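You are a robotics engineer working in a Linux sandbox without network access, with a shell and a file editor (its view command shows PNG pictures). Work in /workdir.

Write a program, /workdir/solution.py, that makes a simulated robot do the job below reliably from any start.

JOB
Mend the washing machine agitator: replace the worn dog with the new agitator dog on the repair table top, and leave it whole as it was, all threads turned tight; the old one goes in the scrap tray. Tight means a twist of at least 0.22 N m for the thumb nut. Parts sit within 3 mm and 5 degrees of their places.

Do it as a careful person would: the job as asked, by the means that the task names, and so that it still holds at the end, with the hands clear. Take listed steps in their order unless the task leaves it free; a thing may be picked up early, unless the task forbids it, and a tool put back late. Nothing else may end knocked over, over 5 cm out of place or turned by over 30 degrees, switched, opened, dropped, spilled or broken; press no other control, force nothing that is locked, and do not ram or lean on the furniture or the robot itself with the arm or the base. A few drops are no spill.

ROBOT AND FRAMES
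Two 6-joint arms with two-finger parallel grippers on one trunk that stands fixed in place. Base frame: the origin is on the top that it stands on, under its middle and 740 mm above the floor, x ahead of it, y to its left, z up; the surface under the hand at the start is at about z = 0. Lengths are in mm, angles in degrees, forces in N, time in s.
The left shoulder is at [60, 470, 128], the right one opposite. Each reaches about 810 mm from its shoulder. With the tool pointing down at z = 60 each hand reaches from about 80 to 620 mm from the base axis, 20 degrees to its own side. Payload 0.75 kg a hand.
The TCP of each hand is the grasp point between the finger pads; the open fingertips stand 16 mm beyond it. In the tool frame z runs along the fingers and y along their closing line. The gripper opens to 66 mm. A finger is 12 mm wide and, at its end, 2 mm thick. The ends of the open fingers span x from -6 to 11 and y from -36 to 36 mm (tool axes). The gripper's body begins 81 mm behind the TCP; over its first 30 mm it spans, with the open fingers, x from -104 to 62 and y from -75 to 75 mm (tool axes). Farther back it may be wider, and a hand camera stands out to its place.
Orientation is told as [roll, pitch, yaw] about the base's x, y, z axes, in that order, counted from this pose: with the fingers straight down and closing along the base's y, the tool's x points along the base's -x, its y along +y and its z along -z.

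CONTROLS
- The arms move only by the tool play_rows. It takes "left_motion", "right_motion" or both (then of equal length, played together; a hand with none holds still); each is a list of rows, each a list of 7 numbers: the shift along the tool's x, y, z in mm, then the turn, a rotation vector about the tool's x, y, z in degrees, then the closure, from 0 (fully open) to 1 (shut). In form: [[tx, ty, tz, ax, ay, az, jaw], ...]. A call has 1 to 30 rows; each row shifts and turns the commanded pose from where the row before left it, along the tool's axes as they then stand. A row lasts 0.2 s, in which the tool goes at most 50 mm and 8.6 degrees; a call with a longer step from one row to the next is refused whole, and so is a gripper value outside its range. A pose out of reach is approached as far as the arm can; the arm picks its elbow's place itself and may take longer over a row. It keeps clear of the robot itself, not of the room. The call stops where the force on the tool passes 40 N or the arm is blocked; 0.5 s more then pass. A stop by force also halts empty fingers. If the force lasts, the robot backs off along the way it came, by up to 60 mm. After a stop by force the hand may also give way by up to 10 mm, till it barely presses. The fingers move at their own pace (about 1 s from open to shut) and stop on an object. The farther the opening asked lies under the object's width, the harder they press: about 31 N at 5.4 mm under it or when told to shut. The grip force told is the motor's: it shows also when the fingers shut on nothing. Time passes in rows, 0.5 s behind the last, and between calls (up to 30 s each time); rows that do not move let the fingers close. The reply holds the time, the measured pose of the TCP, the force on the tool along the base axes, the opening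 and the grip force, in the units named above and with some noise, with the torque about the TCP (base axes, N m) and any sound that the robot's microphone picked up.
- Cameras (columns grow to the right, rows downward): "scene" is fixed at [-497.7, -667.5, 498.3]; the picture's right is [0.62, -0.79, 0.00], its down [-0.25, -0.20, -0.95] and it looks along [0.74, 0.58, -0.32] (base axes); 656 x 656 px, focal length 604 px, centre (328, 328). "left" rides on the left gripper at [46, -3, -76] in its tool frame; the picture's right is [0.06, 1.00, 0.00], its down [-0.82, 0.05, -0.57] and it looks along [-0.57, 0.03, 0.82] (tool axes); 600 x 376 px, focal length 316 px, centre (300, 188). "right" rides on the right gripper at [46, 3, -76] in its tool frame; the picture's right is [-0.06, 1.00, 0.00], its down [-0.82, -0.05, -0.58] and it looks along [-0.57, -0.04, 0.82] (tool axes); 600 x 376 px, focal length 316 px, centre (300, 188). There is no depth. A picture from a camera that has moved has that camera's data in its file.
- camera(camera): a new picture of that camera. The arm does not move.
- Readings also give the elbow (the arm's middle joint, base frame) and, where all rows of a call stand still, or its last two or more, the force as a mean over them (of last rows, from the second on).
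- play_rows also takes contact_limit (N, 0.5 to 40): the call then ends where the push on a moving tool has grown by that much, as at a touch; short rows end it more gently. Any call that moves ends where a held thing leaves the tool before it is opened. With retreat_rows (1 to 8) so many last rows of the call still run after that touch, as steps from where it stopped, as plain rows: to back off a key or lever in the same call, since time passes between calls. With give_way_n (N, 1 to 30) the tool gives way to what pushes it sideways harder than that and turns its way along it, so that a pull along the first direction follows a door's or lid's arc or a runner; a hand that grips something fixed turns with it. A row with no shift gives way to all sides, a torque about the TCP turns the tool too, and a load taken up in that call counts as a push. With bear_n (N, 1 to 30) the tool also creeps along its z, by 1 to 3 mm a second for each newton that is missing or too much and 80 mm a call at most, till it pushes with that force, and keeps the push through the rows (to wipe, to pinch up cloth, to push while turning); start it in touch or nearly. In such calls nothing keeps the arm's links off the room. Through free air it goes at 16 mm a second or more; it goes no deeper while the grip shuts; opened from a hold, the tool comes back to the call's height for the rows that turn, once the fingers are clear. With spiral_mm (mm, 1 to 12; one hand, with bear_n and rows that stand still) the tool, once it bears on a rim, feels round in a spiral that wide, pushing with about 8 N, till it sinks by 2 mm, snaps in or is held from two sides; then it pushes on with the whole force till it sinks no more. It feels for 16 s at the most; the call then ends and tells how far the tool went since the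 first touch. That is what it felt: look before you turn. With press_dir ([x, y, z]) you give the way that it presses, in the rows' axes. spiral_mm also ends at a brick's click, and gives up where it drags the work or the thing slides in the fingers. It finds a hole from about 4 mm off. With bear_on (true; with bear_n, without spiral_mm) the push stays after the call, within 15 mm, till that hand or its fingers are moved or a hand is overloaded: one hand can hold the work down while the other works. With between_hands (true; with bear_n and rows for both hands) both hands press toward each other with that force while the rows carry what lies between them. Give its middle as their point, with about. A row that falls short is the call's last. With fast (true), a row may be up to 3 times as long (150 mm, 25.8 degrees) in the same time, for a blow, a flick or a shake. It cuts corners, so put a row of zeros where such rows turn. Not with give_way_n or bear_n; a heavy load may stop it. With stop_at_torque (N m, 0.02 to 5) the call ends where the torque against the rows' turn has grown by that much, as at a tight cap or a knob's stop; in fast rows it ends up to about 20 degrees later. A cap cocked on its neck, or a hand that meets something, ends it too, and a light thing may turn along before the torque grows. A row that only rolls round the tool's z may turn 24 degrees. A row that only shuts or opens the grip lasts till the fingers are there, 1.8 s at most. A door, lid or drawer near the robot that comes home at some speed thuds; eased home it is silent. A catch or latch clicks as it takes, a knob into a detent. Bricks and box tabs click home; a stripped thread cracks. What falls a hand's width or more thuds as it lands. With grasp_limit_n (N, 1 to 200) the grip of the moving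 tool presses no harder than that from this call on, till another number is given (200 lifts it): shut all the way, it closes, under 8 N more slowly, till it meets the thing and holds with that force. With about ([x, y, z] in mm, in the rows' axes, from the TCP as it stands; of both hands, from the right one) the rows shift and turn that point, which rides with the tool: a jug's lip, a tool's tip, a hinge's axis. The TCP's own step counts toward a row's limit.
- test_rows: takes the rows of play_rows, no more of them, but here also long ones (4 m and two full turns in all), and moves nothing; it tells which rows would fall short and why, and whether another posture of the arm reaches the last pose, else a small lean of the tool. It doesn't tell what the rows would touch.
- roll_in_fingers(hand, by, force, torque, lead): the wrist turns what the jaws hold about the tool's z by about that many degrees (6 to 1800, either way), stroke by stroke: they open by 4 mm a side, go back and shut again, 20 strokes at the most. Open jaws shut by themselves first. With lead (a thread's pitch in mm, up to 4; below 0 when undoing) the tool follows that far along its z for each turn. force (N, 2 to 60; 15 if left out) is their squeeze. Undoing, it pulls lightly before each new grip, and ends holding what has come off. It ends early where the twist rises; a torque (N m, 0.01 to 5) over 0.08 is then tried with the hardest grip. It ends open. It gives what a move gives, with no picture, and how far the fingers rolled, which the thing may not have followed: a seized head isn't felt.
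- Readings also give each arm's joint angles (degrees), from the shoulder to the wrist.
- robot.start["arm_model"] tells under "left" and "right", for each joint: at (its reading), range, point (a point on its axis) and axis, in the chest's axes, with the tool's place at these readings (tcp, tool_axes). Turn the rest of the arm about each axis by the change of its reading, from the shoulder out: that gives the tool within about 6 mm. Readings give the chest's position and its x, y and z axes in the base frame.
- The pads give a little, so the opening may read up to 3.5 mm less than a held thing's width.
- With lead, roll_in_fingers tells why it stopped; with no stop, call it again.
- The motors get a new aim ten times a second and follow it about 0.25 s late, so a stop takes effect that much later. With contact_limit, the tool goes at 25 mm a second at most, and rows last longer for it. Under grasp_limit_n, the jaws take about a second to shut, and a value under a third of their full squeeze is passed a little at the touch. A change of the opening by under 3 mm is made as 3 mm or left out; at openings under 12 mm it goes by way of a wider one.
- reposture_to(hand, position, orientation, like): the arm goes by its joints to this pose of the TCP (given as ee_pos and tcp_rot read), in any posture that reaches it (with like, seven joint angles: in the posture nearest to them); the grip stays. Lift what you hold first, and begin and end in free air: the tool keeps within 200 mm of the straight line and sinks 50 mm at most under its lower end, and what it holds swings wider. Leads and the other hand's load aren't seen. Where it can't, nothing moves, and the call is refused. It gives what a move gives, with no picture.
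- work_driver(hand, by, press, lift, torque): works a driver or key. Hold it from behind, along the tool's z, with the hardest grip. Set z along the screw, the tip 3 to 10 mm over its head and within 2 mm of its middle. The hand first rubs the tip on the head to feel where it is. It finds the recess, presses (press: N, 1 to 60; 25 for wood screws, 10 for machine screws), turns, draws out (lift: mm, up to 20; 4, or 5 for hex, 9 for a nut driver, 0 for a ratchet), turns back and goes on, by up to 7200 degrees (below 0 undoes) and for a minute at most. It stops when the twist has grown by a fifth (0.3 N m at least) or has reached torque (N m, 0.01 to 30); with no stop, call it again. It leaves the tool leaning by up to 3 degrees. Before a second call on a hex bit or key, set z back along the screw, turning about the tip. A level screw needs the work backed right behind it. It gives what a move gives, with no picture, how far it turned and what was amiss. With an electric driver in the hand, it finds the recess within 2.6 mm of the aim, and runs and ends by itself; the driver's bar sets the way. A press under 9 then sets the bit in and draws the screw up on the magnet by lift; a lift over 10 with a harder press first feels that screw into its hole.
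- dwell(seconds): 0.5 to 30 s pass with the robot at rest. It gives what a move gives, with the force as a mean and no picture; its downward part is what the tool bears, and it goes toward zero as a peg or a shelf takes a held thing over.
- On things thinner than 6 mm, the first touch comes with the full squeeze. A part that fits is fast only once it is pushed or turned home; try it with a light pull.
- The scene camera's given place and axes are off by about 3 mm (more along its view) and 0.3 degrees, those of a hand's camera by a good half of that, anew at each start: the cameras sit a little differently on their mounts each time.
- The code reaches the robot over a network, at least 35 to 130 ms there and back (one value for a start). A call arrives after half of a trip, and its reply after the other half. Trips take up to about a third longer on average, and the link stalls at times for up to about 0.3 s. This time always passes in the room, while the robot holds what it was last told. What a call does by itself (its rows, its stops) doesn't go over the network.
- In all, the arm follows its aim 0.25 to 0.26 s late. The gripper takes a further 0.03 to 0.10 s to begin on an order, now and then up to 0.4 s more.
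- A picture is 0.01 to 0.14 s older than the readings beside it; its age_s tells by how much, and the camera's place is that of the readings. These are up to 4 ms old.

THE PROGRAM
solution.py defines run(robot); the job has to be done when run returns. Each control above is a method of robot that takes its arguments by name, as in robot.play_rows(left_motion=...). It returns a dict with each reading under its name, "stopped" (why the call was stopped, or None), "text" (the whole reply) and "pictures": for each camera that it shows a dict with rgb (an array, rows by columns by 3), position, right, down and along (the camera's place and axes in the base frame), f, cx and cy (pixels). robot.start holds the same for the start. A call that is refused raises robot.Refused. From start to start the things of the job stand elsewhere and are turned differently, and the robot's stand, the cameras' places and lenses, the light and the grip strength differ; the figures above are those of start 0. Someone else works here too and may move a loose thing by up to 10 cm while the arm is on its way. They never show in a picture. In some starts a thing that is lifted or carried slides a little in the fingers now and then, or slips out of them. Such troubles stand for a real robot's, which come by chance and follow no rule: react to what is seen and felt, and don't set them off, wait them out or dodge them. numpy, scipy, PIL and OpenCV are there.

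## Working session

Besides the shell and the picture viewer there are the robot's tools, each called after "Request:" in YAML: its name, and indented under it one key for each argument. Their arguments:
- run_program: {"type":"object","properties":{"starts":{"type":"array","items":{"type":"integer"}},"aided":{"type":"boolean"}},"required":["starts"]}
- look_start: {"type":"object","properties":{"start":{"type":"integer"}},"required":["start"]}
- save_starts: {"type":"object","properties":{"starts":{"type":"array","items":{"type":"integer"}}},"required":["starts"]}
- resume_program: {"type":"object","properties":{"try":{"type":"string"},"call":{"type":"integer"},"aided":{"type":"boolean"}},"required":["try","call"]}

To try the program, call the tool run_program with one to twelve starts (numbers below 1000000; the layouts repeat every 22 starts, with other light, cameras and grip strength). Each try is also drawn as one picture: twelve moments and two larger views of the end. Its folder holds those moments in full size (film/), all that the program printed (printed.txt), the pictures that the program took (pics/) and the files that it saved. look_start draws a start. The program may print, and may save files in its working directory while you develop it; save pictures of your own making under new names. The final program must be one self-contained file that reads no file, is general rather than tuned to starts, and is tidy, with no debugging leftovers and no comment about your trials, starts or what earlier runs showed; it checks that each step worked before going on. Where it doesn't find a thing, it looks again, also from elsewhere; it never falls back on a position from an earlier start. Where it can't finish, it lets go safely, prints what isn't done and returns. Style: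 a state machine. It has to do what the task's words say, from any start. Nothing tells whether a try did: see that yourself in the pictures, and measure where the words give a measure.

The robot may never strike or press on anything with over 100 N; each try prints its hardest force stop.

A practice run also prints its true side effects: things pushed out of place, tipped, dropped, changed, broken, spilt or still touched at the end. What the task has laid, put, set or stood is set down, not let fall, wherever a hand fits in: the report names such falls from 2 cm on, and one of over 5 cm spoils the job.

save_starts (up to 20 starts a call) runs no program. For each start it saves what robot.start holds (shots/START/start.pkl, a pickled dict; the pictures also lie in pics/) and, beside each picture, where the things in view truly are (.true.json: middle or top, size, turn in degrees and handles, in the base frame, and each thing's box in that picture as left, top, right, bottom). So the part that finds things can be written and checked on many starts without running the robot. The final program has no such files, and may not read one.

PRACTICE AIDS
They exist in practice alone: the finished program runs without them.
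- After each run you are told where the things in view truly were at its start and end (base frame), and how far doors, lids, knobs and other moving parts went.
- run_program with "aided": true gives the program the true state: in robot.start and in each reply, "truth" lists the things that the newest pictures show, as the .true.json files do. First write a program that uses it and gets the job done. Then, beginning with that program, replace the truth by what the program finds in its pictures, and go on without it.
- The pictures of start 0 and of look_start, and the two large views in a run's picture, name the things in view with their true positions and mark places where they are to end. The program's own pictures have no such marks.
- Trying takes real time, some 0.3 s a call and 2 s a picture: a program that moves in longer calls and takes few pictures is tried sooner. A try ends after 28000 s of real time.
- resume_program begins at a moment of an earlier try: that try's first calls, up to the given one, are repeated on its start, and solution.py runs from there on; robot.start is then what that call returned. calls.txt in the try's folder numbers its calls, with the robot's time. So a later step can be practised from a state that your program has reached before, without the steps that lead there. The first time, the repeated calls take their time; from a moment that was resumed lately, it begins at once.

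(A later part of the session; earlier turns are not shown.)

View /workdir/tmp/m0.png

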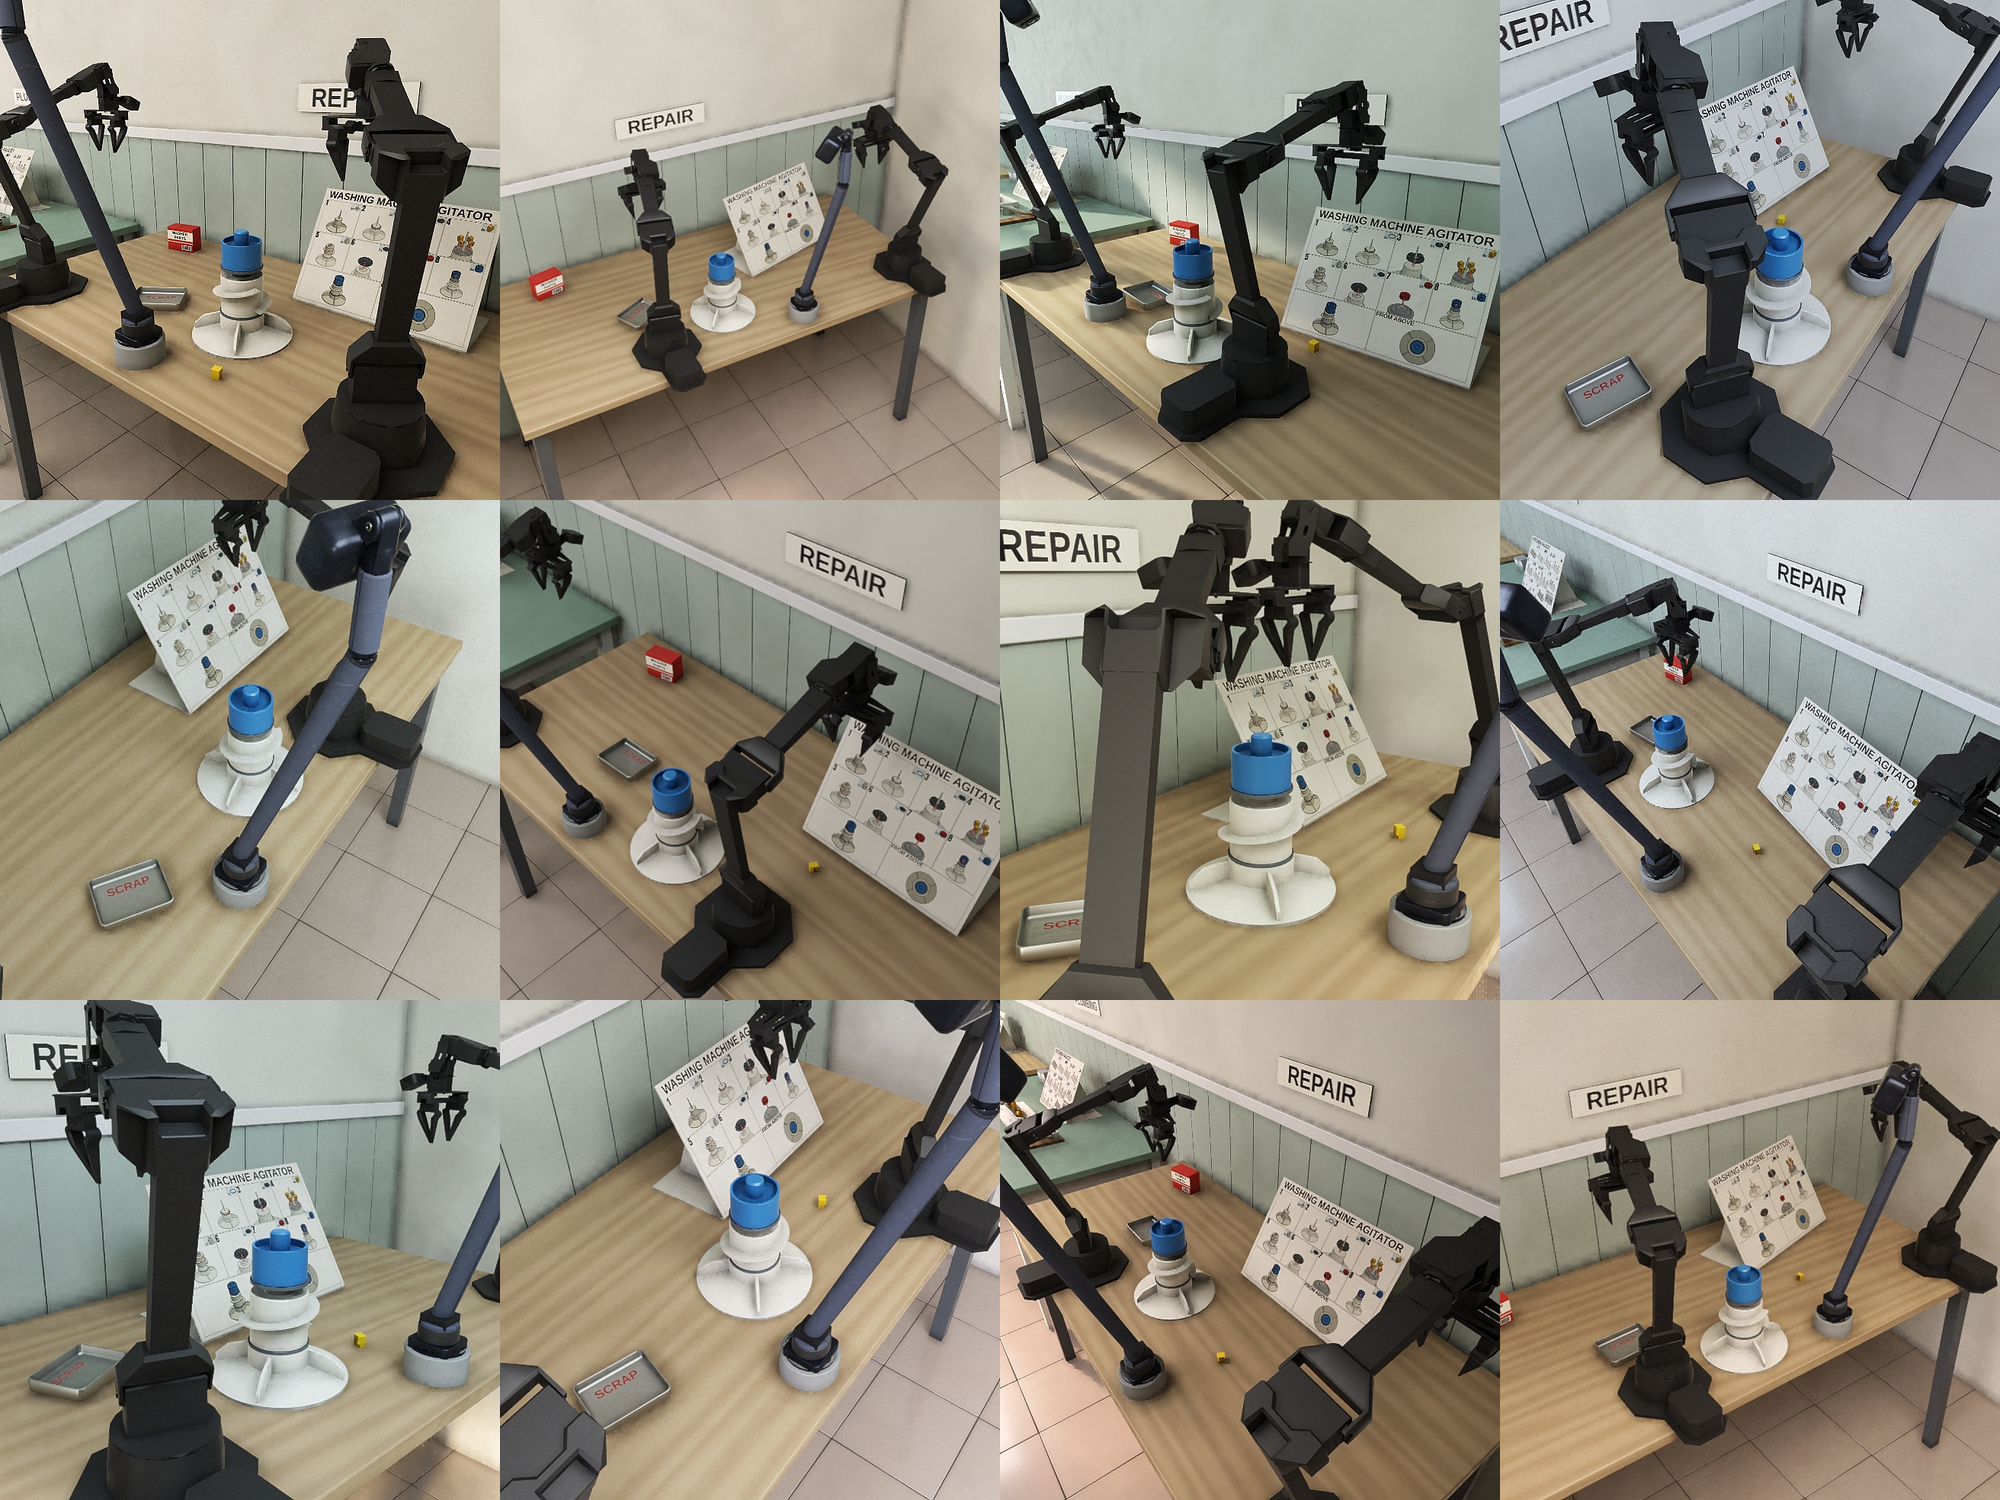

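View /workdir/tmp/m1.png

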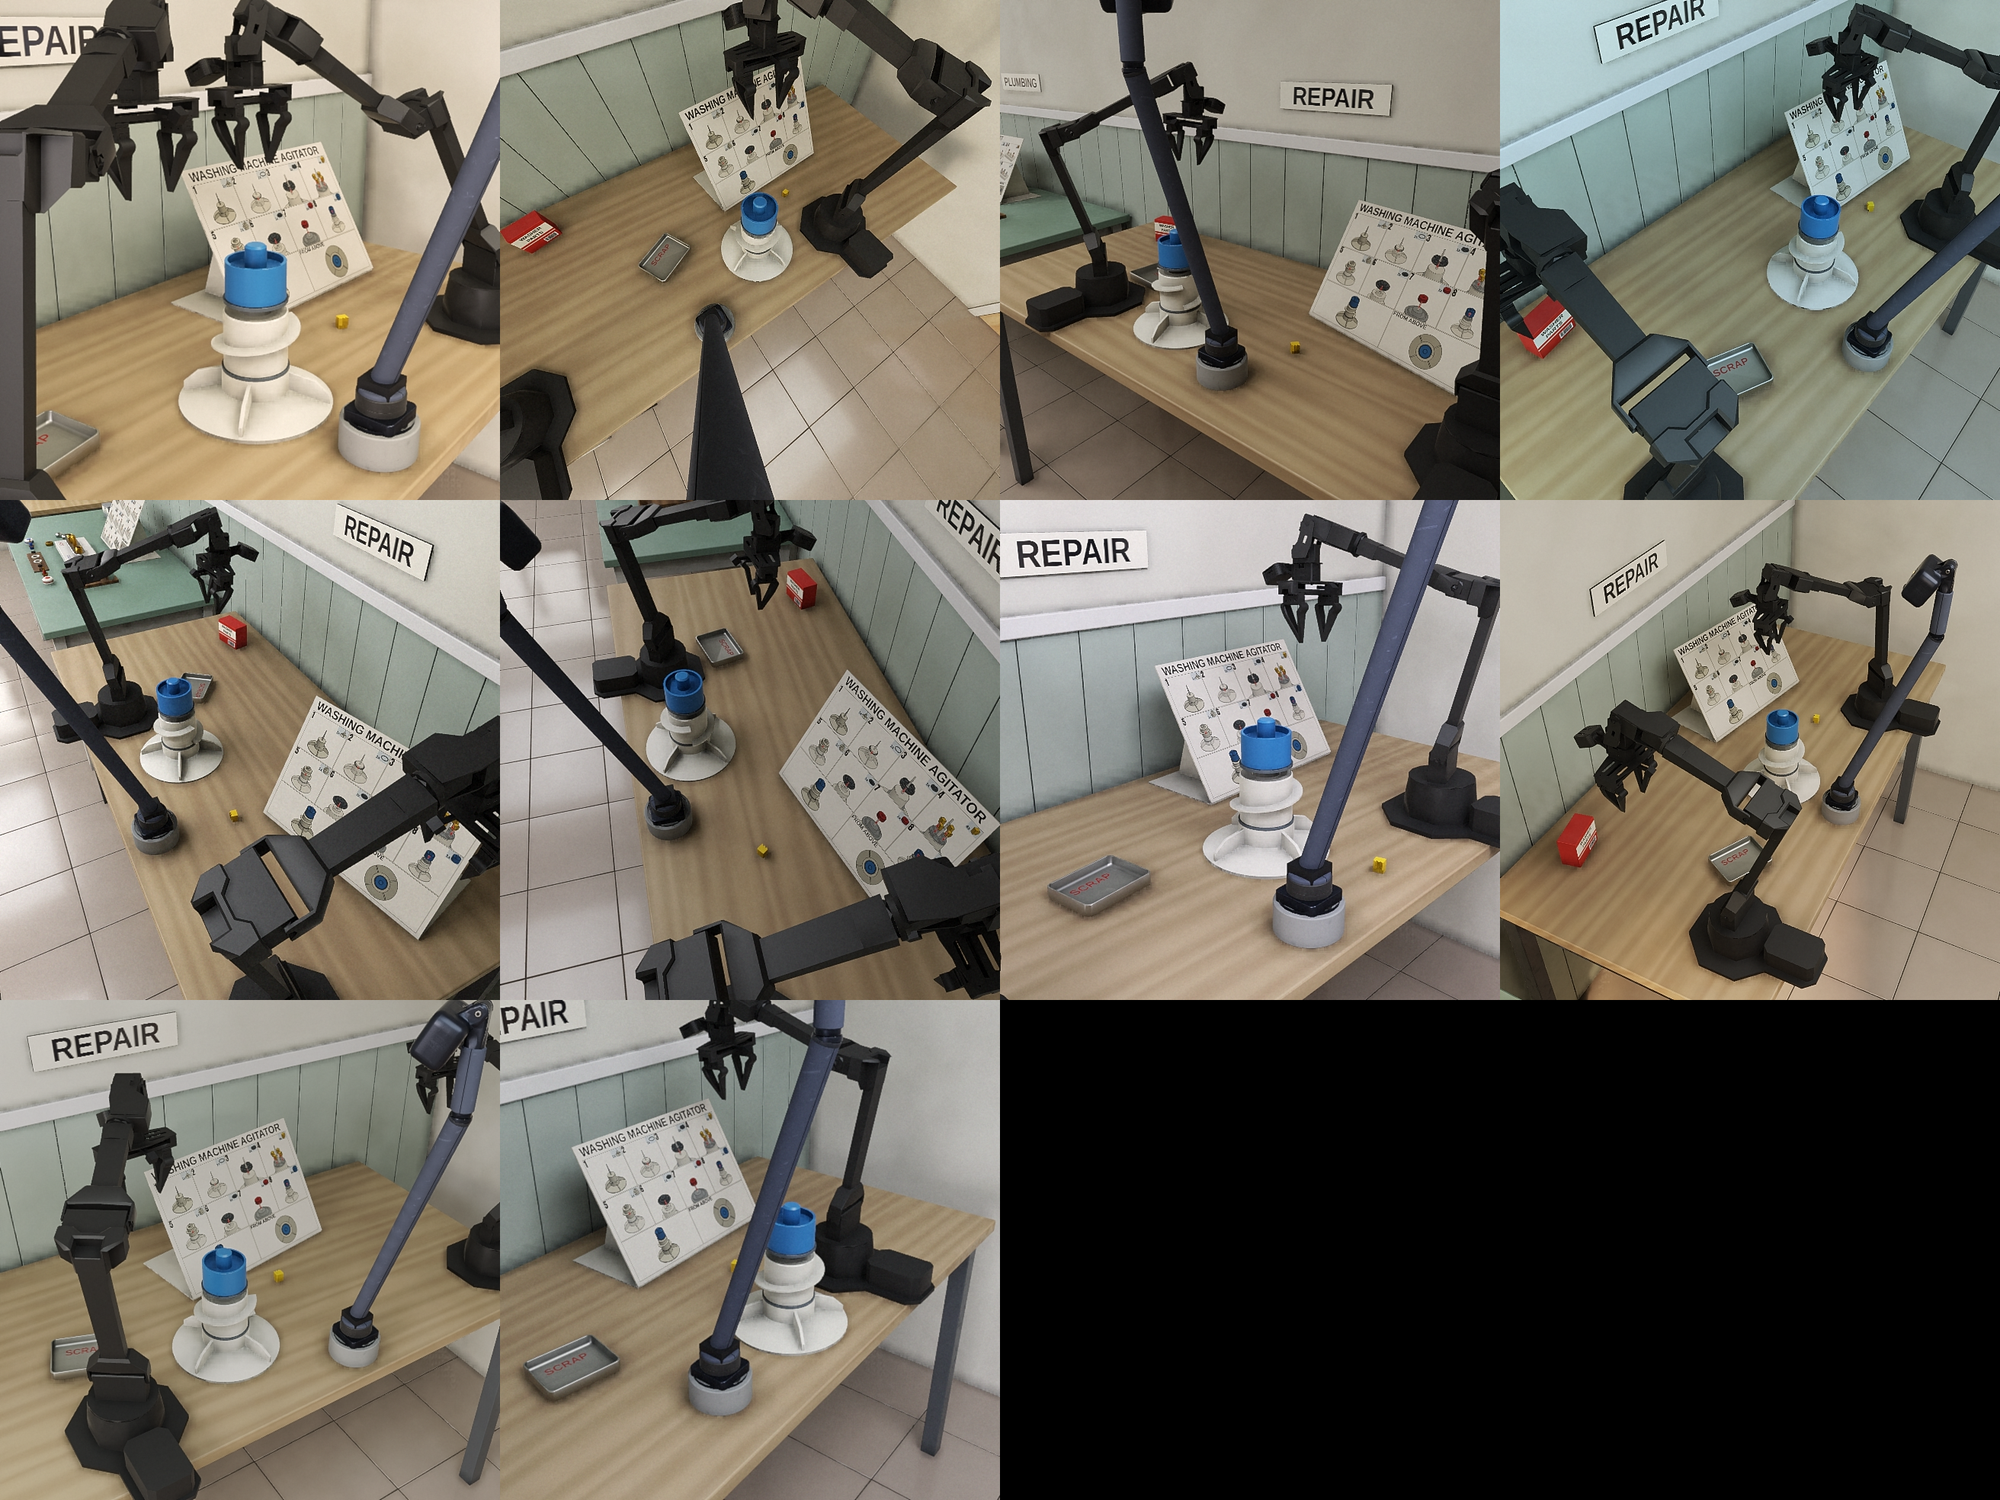

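```bash
cd /workdir; cat > tools/lib0.py <<'EOF'
import numpy as np, json, pickle
from scipy.spatial.transform import Rotation as Rot
from PIL import Image
np.set_printoptions(precision=2, suppress=True, linewidth=160)
R0 = np.diag([-1., 1., -1.])
def rpy(r, p, y): return Rot.from_euler('xyz', [r, p, y], degrees=True).as_matrix() @ R0
def torpy(R): return Rot.from_matrix(R @ R0).as_euler('xyz', degrees=True)
class Arm:
    def __init__(s, robot, side):
        s.robot, s.side = robot, side
        s.take(robot.start); s.cp, s.cR = s.p.copy(), s.R.copy(); s.jaw = 0.
    def take(s, r):
        s.r = r; s.p = np.array(r[s.side+'_ee_pos'], float); s.R = rpy(*r[s.side+'_tcp_rot'])
        s.f = np.array(r[s.side+'_force']); s.gap = r[s.side+'_finger_gap']
    def rows(s, p, R, step=30., astep=6., jaw=None, nmin=1):
        if jaw is not None: s.jaw = jaw
        rv = Rot.from_matrix(s.cR.T @ R).as_rotvec(degrees=True)
        n = max(nmin, int(np.ceil(max(np.linalg.norm(p-s.cp)/step, np.linalg.norm(rv)/astep))))
        d = (p-s.cp)/n; Rc = s.cR; out = []
        for i in range(n):
            out.append([*map(float, Rc.T@d), *map(float, rv/n), s.jaw]); Rc = Rc @ Rot.from_rotvec(rv/n, degrees=True).as_matrix()
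        s.cp, s.cR = np.array(p, float), R
        return out
    def play(s, rows, **k):
        for i in range(0, len(rows), 30):
            r = s.robot.play_rows(**{s.side+'_motion': rows[i:i+30]}, **k); s.take(r)
            if r['stopped']: break
        return r
    def go(s, p, R=None, step=30., astep=6., jaw=None, nmin=1, **k):
        R = s.cR if R is None else R
        r = s.play(s.rows(np.array(p, float), R, step, astep, jaw, nmin), **k)
        print(f"t={r['t']} cmd", s.cp, torpy(s.cR), 'err', s.p-s.cp, torpy(s.R)-torpy(s.cR), 'F', s.f, r[s.side+'_torque'], 'gap', s.gap, r[s.side+'_gripper_force'], r['stopped'])
        return r
    def look(s, name=None):
        r = s.robot.camera(camera=s.side); s.take(r)
        return r
EOF
cat > tools/e1.py <<'EOF'
def run(robot):
    a = Arm(robot, 'right')
    r = a.go([300, -300, 300], rpy(0, -30, 0)); print(r['text']); print(r.keys(), r['pictures'].keys())
    r = a.look(); print(r['text']); print(r.get('truth'))
    for y, z, x in [(-200, 215, 420), (-300, 215, 420), (-400, 215, 420), (-400, 130, 380), (-300, 130, 380), (-200, 130, 380)]:
        a.go([x-30, y, z+20], rpy(0, -30, 0)); a.look()
    a.go([280, -250, 330], rpy(0, 0, 0))
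    a.go([199, -99, 300], rpy(0, 0, 0)); r = a.look(); print(r.get('truth'))
    a.go([199, -99, 300], rpy(0, 0, 0)); a.go([199, -99, 300], rpy(0, 0, 0))
    a.go([179, -99, 280], rpy(0, 0, 50)); r = a.look()
    robot.camera(camera='scene')
EOF
cat tools/lib0.py tools/e1.py > solution.py
```

```text
(no output)
```

Request:
run_program:
  starts: [0]
  aided: true

```text
start 0: the program crashed; ended at 2 s after 2 calls; force stops 0; side effects: none; picture: runs/003_start0/film.png
truly, at the start (base frame, mm): agitator base middle [199.0, -99.0, 105.0], turned -104.0 degrees; thrust ring middle [199.0, -99.0, 57.0], turned -104.0 degrees; agitator dog middle [39.0, -170.0, 11.0], turned 13.0 degrees; auger sleeve middle [199.0, -99.0, 108.0], turned -104.0 degrees; retainer plate middle [199.0, -99.0, 166.0], turned -104.0 degrees; softener cup middle [199.0, -99.0, 198.0], turned -104.0 degrees; scrap top [191.0, 164.0, 4.0], turned -56.0 degrees; leaflet middle [507.0, -301.0, 133.0], turned -91.0 degrees; washer parts box middle [530.0, 420.0, 40.0], turned -78.0 degrees
truly, at the end (base frame, mm): agitator base middle [199.0, -99.0, 105.0], turned -104.0 degrees; thrust ring middle [199.0, -99.0, 57.0], turned -104.0 degrees; agitator dog middle [39.0, -170.0, 11.0], turned 13.0 degrees; auger sleeve middle [199.0, -99.0, 108.0], turned -104.0 degrees; retainer plate middle [199.0, -99.0, 166.0], turned -104.0 degrees; softener cup middle [199.0, -99.0, 198.0], turned -104.0 degrees; scrap top [191.0, 164.0, 4.0], turned -56.0 degrees; leaflet middle [507.0, -301.0, 133.0], turned -91.0 degrees; washer parts box middle [530.0, 420.0, 40.0], turned -78.0 degrees
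t=1.8 cmd [ 300. -300.  300.] [  0. -30.   0.] err [-0.5  0.   0.1] [-0.2  0.8  0.2] F [3.3 2.9 3.8] [-0.04, 0.06, 0.07] gap 65.9 0.1 None
t: 1.8
left_ee_pos: [300.5, 470.5, 358.6]
left_tcp_rot: [0.1, 1.0, -0.1]
left_force: [-2.1, -0.5, -3.2]
left_torque: [0.04, -0.06, 0.06]
left_finger_gap: 65.9
left_gripper_force: 0.0
left_joint angles: [0.0, -16.5, 0.0, 81.7, -0.1, 115.9, -0.2]
left_elbow: [31.8, 470.1, 433.1]
right_ee_pos: [299.5, -300.0, 300.1]
right_tcp_rot: [-0.2, -29.2, 0.2]
right_force: [3.3, 2.9, 3.8]
right_torque: [-0.04, 0.06, 0.07]
right_finger_gap: 65.9
right_gripper_force: 0.1
right_joint angles: [50.2, -25.2, 0.0, 105.7, -22.4, 80.7, 50.0]
right_elbow: [13.0, -527.1, 425.1]
right joints allow a turn about the tool's z of: [120.0, -220.0]
chest position: [-0.0, -0.1, 127.9]
chest axes: [[1.0, 0.0, 0.0], [0.0, 1.0, 0.0], [0.0, 0.0, 1.0]]
dict_keys(['stopped', 'text', 't', 'left_ee_pos', 'left_tcp_rot', 'left_force', 'left_torque', 'left_finger_gap', 'left_gripper_force', 'left_joint angles', 'left_elbow', 'right_ee_pos', 'right_tcp_rot', 'right_force', 'right_torque', 'right_finger_gap', 'right_gripper_force', 'right_joint angles', 'right_elbow', "right joints allow a turn about the tool's z of", 'chest position', 'chest axes', 'truth', 'pictures']) dict_keys([])
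Traceback (most recent call last):
  File "solution.py", line 40, in run
    r = a.look(); print(r['text']); print(r.get('truth'))
  File "solution.py", line 35, in look
    r = s.robot.camera(camera=s.side); s.take(r)
                                       ~~~~~~^^^
  File "solution.py", line 13, in take
    s.r = r; s.p = np.array(r[s.side+'_ee_pos'], float); s.R = rpy(*r[s.side+'_tcp_rot'])
                            ~^^^^^^^^^^^^^^^^^^
KeyError: 'right_ee_pos'
```

```bash
cd /workdir; python3 - <<'EOF'
s=open('tools/lib0.py').read()
s=s.replace("r = s.robot.camera(camera=s.side); s.take(r)","r = s.robot.camera(camera=s.side)")
open('tools/lib0.py','w').write(s)
EOF
cat tools/lib0.py tools/e1.py > solution.py; ls -R runs | head -40
```

```text
runs:
003_start0

runs/003_start0:
calls.txt
film
film.png
pics
printed.txt
solution.py

runs/003_start0/film:
00_0s.png
01_0s.png
02_0s.png
03_0s.png
04_0s.png
05_0s.png
06_2s.png
07_2s.png
08_2s.png
09_2s.png
10_2s.png
11_2s.png

runs/003_start0/pics:
000_left.json
000_left.png
000_right.json
000_right.png
000_scene.json
000_scene.png
002_right.json
002_right.png
```

Request:
run_program:
  starts: [0]
  aided: true

```text
start 0: the program ran to its end; ended at 19 s after 22 calls; force stops 0; side effects: none; picture: runs/004_start0/film.png
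truly, at the start (base frame, mm): agitator base middle [199.0, -99.0, 105.0], turned -104.0 degrees; thrust ring middle [199.0, -99.0, 57.0], turned -104.0 degrees; agitator dog middle [39.0, -170.0, 11.0], turned 13.0 degrees; auger sleeve middle [199.0, -99.0, 108.0], turned -104.0 degrees; retainer plate middle [199.0, -99.0, 166.0], turned -104.0 degrees; softener cup middle [199.0, -99.0, 198.0], turned -104.0 degrees; scrap top [191.0, 164.0, 4.0], turned -56.0 degrees; leaflet middle [507.0, -301.0, 133.0], turned -91.0 degrees; washer parts box middle [530.0, 420.0, 40.0], turned -78.0 degrees
truly, at the end (base frame, mm): agitator base middle [199.0, -99.0, 105.0], turned -104.0 degrees; thrust ring middle [199.0, -99.0, 57.0], turned -104.0 degrees; agitator dog middle [39.0, -170.0, 11.0], turned 13.0 degrees; auger sleeve middle [199.0, -99.0, 108.0], turned -104.0 degrees; retainer plate middle [199.0, -99.0, 166.0], turned -104.0 degrees; softener cup middle [199.0, -99.0, 198.0], turned -104.0 degrees; scrap top [191.0, 164.0, 4.0], turned -56.0 degrees; scrap tray middle [191.0, 164.0, 11.0], turned -56.0 degrees; washer parts box middle [530.0, 420.0, 40.0], turned -78.0 degrees; leaflet middle [507.0, -301.0, 133.0], turned -91.0 degrees
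.8 1.8] [-0.04, 0.07, -0.04] gap 65.9 0.1 None
t=8.0 cmd [ 350. -400.  150.] [  0. -30.   0.] err [ 1.  -1.  -1.1] [ 0.2  0.4 -0.2] F [3.6 0.  0.2] [-0.01, 0.04, 0.04] gap 65.9 0.2 None
t=9.5 cmd [ 350. -300.  150.] [  0. -30.   0.] err [-1.9 -4.1 -4.2] [-0.1  0.4  0.1] F [-3.2 -2.5 -1.7] [0.04, 0.02, 0.06] gap 65.9 0.1 None
t=11.1 cmd [ 350. -200.  150.] [  0. -30.   0.] err [ 0.5 -3.6 -4.6] [-0.5  0.3  0.3] F [-2.2 -4.6 -0.9] [0.03, 0.04, 0.06] gap 65.9 0.2 None
t=13.2 cmd [ 280. -250.  330.] [0. 0. 0.] err [-1.6 -0.2 -2.3] [-0.4 -0.1 -0. ] F [-4.5 -4.  -4.3] [-0.01, -0.07, -0.07] gap 65.9 0.0 None
t=15.0 cmd [199. -99. 300.] [0. 0. 0.] err [-0.3 -1.8 -3. ] [-0.6  0.   0.3] F [-1.4 -6.1 -4.3] [0.07, -0.02, 0.11] gap 65.9 0.1 None
[{'name': 'agitator base', 'centre': [199.0, -99.0, 105.0], 'size': [220.0, 220.0, 210.0], 'yaw': -104.0, 'tilt': 0, 'foot_top_z': [0.0, 210.0]}, {'name': 'thrust ring', 'centre': [199.0, -99.0, 57.0], 'size': [96.0, 96.0, 5.0], 'yaw': -104.0, 'tilt': 0, 'foot_top_z': [55.0, 60.0]}, {'name': 'agitator dog', 'centre': [39.0, -170.0, 11.0], 'size': [16.0, 18.0, 22.0], 'yaw': 13.0, 'tilt': 0, 'foot_top_z': [0.0, 22.0]}, {'name': 'auger sleeve', 'centre': [199.0, -99.0, 108.0], 'size': [124.0, 124.0, 96.0], 'yaw': -104.0, 'tilt': 0, 'foot_top_z': [60.0, 156.0]}, {'name': 'retainer plate', 'centre': [199.0, -99.0, 166.0], 'size': [90.0, 90.0, 20.0], 'yaw': -104.0, 'tilt': 0, 'foot_top_z': [156.0, 176.0]}, {'name': 'softener cup', 'centre': [199.0, -99.0, 198.0], 'size': [84.0, 84.0, 73.0], 'yaw': -104.0, 'tilt': 0, 'foot_top_z': [161.0, 234.0]}, {'name': 'scrap', 'top': [191.0, 164.0, 4.0], 'size': [124.0, 94.0], 'yaw': -56.0}, {'name': 'scrap tray', 'centre': [191.0, 164.0, 11.0], 'size': [130.0, 100.0, 22.0], 'yaw': -56.0, 'tilt': 0, 'foot_top_z':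 [0.0, 22.0]}, {'name': 'washer parts box', 'centre': [530.0, 420.0, 40.0], 'size': [100.0, 50.0, 80.0], 'yaw': -78.0, 'tilt': 0, 'foot_top_z': [0.0, 80.0]}, {'name': 'leaflet', 'centre': [507.0, -301.0, 133.0], 'size': [420.0, 193.0, 265.0], 'yaw': -91.0, 'tilt': 0, 'foot_top_z': [0.0, 265.0]}]
t=15.9 cmd [199. -99. 300.] [0. 0. 0.] err [-0.1 -1.5 -2.7] [-0.6 -0.1  0.2] F [-2.3 -6.1 -4.1] [0.08, 0.08, 0.1] gap 65.9 0.1 None
t=16.7 cmd [199. -99. 300.] [0. 0. 0.] err [-0.1 -1.4 -2.7] [-0.6 -0.1  0.2] F [-1.3 -6.5 -4.5] [0.08, 0.03, 0.13] gap 65.9 0.1 None
t=19.1 cmd [179. -99. 280.] [ 0.  0. 50.] err [ 3.5  3.4 -6. ] [-0.8  0.6 -0.9] F [2.6 7.3 3.7] [-0.07, -0.01, -0.03] gap 65.9 0.1 None
```

```bash
cd /workdir; cat runs/004_start0/calls.txt | cut -c1-200; grep -v '^\[{' runs/004_start0/printed.txt | tail -22; ls runs/004_start0/pics; cat > tools/mont.py <<'EOF'
import sys, glob, numpy as np
from PIL import Image, ImageDraw
# mont.py out cols scale files...
out, cols, sc = sys.argv[1], int(sys.argv[2]), float(sys.argv[3])
fs = sys.argv[4:]
ims = []
for f in fs:
    im = Image.open(f).convert('RGB')
    if im.size == (600, 376) and not __import__('os').environ.get('NOROT'): im = im.rotate(180)
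    im = im.resize((int(im.width*sc), int(im.height*sc)), Image.LANCZOS)
    ImageDraw.Draw(im).text((4, 4), '/'.join(f.split('/')[-3::2]), fill=(255, 0, 255))
    ims.append(im)
w = max(i.width for i in ims); h = max(i.height for i in ims)
M = Image.new('RGB', (w*cols, h*((len(ims)+cols-1)//cols)))
for k, im in enumerate(ims): M.paste(im, (k % cols*w, k//cols*h))
M.save(out)
EOF
python3 tools/mont.py tmp/a.png 2 1.6 $(ls runs/004_start0/pics/*_right.png | sed -n 3,8p); python3 tools/mont.py tmp/b.png 2 1.5 $(ls runs/004_start0/pics/*_right.png | sed -n '9,10p')
```

```text
1 1.8 s play_rows
2 1.9 s camera
3 3.5 s play_rows
4 3.6 s camera
5 5.0 s play_rows
6 5.1 s camera
7 6.5 s play_rows
8 6.6 s camera
9 8.0 s play_rows
10 8.1 s camera
11 9.5 s play_rows
12 9.6 s camera
13 11.1 s play_rows
14 11.2 s camera
15 13.2 s play_rows
16 15.0 s play_rows
17 15.1 s camera
18 15.9 s play_rows
19 16.7 s play_rows
20 19.1 s play_rows
21 19.2 s camera
22 19.3 s camera
right_force: [3.1, 3.1, 3.7]
right_torque: [-0.04, 0.05, 0.07]
right_finger_gap: 65.9
right_gripper_force: 0.1
right_joint angles: [50.6, -25.4, 0.0, 106.0, -22.8, 80.4, 50.5]
right_elbow: [13.0, -528.1, 425.1]
right joints allow a turn about the tool's z of: [120.0, -220.0]
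chest position: [-0.0, -0.1, 127.9]
chest axes: [[1.0, 0.0, 0.0], [0.0, 1.0, 0.0], [0.0, 0.0, 1.0]]
dict_keys(['stopped', 'text', 't', 'left_ee_pos', 'left_tcp_rot', 'left_force', 'left_torque', 'left_finger_gap', 'left_gripper_force', 'left_joint angles', 'left_elbow', 'right_ee_pos', 'right_tcp_rot', 'right_force', 'right_torque', 'right_finger_gap', 'right_gripper_force', 'right_joint angles', 'right_elbow', "right joints allow a turn about the tool's z of", 'chest position', 'chest axes', 'truth', 'pictures']) dict_keys([])
taken
t=3.5 cmd [ 390. -200.  235.] [  0. -30.   0.] err [-5.9 -1.4 -2.4] [-0.7  0.5  0.9] F [-4.  -3.4 -2.4] [-0.08, 0.09, 0.02] gap 65.9 0.0 None
t=5.0 cmd [ 390. -300.  235.] [  0. -30.   0.] err [ 2.   1.7 -1.4] [-0.2  0.4  0. ] F [4.  4.3 1.2] [-0.01, 0.04, -0.09] gap 65.9 0.1 None
t=6.5 cmd [ 390. -400.  235.] [  0. -30.   0.] err [-0.2  0.6 -1.9] [ 0.2  0.5 -0.1] F [3.6 1.8 1.8] [-0.04, 0.07, -0.04] gap 65.9 0.1 None
t=8.0 cmd [ 350. -400.  150.] [  0. -30.   0.] err [ 1.  -1.  -1.1] [ 0.2  0.4 -0.2] F [3.6 0.  0.2] [-0.01, 0.04, 0.04] gap 65.9 0.2 None
t=9.5 cmd [ 350. -300.  150.] [  0. -30.   0.] err [-1.9 -4.1 -4.2] [-0.1  0.4  0.1] F [-3.2 -2.5 -1.7] [0.04, 0.02, 0.06] gap 65.9 0.1 None
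t=11.1 cmd [ 350. -200.  150.] [  0. -30.   0.] err [ 0.5 -3.6 -4.6] [-0.5  0.3  0.3] F [-2.2 -4.6 -0.9] [0.03, 0.04, 0.06] gap 65.9 0.2 None
t=13.2 cmd [ 280. -250.  330.] [0. 0. 0.] err [-1.6 -0.2 -2.3] [-0.4 -0.1 -0. ] F [-4.5 -4.  -4.3] [-0.01, -0.07, -0.07] gap 65.9 0.0 None
t=15.0 cmd [199. -99. 300.] [0. 0. 0.] err [-0.3 -1.8 -3. ] [-0.6  0.   0.3] F [-1.4 -6.1 -4.3] [0.07, -0.02, 0.11] gap 65.9 0.1 None
t=15.9 cmd [199. -99. 300.] [0. 0. 0.] err [-0.1 -1.5 -2.7] [-0.6 -0.1  0.2] F [-2.3 -6.1 -4.1] [0.08, 0.08, 0.1] gap 65.9 0.1 None
t=16.7 cmd [199. -99. 300.] [0. 0. 0.] err [-0.1 -1.4 -2.7] [-0.6 -0.1  0.2] F [-1.3 -6.5 -4.5] [0.08, 0.03, 0.13] gap 65.9 0.1 None
t=19.1 cmd [179. -99. 280.] [ 0.  0. 50.] err [ 3.5  3.4 -6. ] [-0.8  0.6 -0.9] F [2.6 7.3 3.7] [-0.07, -0.01, -0.03] gap 65.9 0.1 None
000_left.json
000_left.png
000_right.json
000_right.png
000_scene.json
000_scene.png
002_right.json
002_right.png
004_right.json
004_right.png
007_right.json
007_right.png
009_right.json
009_right.png
011_right.json
011_right.png
013_right.json
013_right.png
016_right.json
016_right.png
019_right.json
019_right.png
024_right.json
024_right.png
025_scene.json
025_scene.png
```

View /workdir/tmp/a.png

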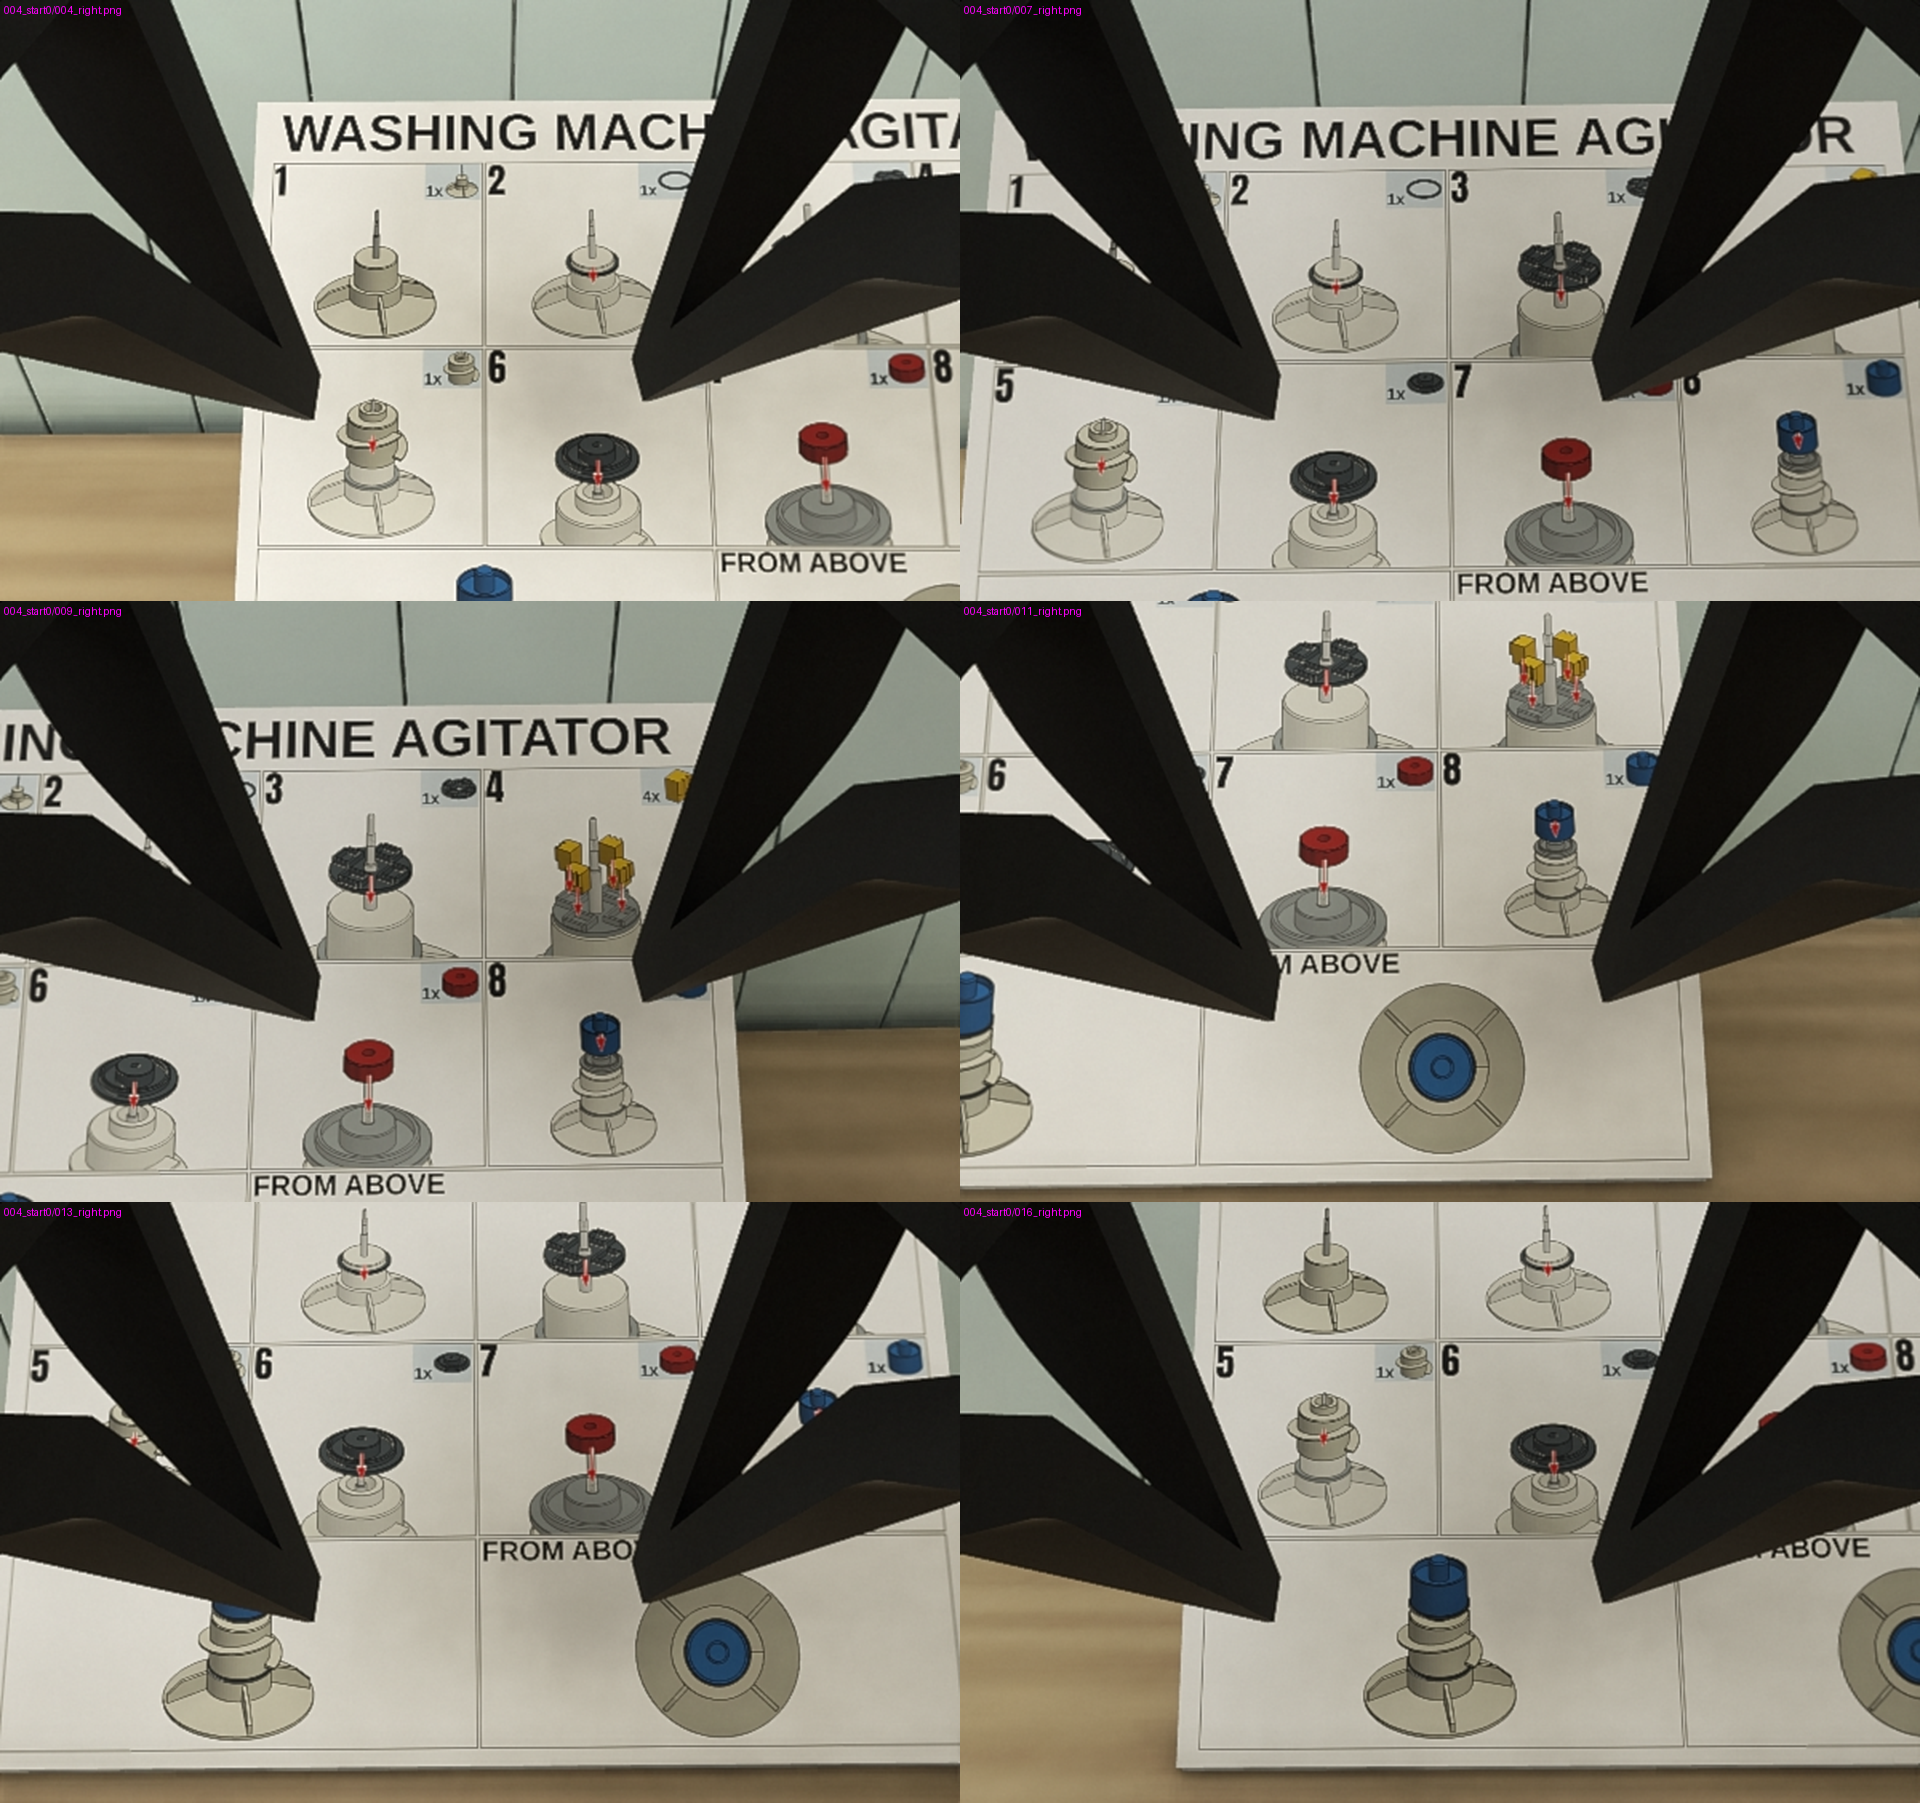

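View /workdir/tmp/b.png

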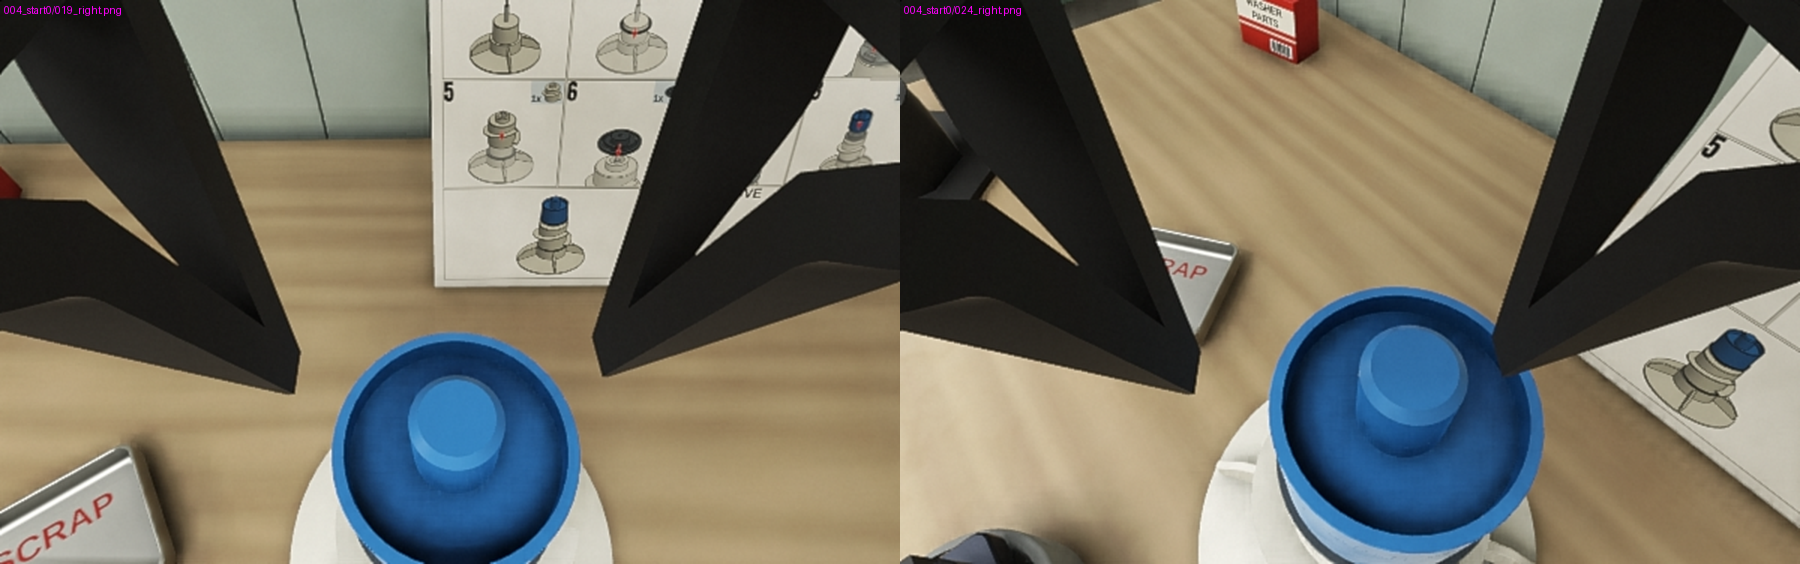

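```bash
cd /workdir; cat >> tools/lib0.py <<'EOF'
def show(r, names=None):
    for o in r.get('truth', []):
        if names is None or any(n in o['name'] for n in names): print('   ', o)
def J(gap): return float(np.clip(1-gap/66., 0, 1))
def settle(a, p, R, n=2, **k):
    p = np.array(p, float)
    r = a.go(p, R, **k)
    for i in range(n):
        dR = Rot.from_matrix(R @ a.R.T).as_rotvec()
        r = a.go(a.cp + (p-a.p)*0.8, Rot.from_rotvec(dR*0.8).as_matrix() @ a.cR, **k)
    return r
EOF
cat > tools/e2.py <<'EOF'
def run(robot):
    a = Arm(robot, 'right')
    R = rpy(0, 0, 60)
    A = np.array([199, -99, 0.])
    u = np.array([np.cos(np.radians(60)), np.sin(np.radians(60)), 0])
    for d, z, pit in [(-60, 330, 0), (-100, 300, 0), (-120, 230, -10), (-130, 160, -25), (-70, 280, 0), (-30, 290, 10), (0, 290, 10), (0, 270, 0)]:
        a.go(A + d*u + [0, 0, z], rpy(0, pit, 60)); a.look()
    settle(a, A+[0, 0, 255], R, jaw=J(52)); a.look()
    a.go(a.cp+[0, 0, -25], step=5, contact_limit=8); a.look(); robot.camera(camera='scene')
    a.go(a.cp, jaw=1, nmin=1); a.look()
    for i in range(5):
        a.go(a.cp+[0, 0, 4], step=2)
    r = a.look(); show(r, ['cup', 'nut'])
    a.go(a.cp+[0, 0, 60], step=8)
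    r = a.look(); robot.camera(camera='scene'); show(r, ['cup', 'nut'])
    a.go([320, -230, a.cp[2]], rpy(0, 0, 40))
    a.go([320, -230, 90]); r = a.look(); show(r, ['cup'])
    r = a.go([320, -230, 55], step=4, contact_limit=5); print(r['text'])
    r = a.look(); show(r, ['cup'])
    a.go(a.cp, jaw=J(52)); r = a.look(); show(r, ['cup'])
    a.go(a.cp+[0, 0, 60]); r = a.look(); show(r, ['cup'])
    a.go([300, -230, 280], jaw=0)
    for d, z, pit in [(-100, 250, 0), (-100, 200, -15), (-50, 240, 0), (0, 240, 0)]:
        a.go(A + d*u + [0, 0, z], rpy(0, pit, 60)); r = a.look()
    show(r)
EOF
cat tools/lib0.py tools/e2.py > solution.py
```

```text
(no output)
```

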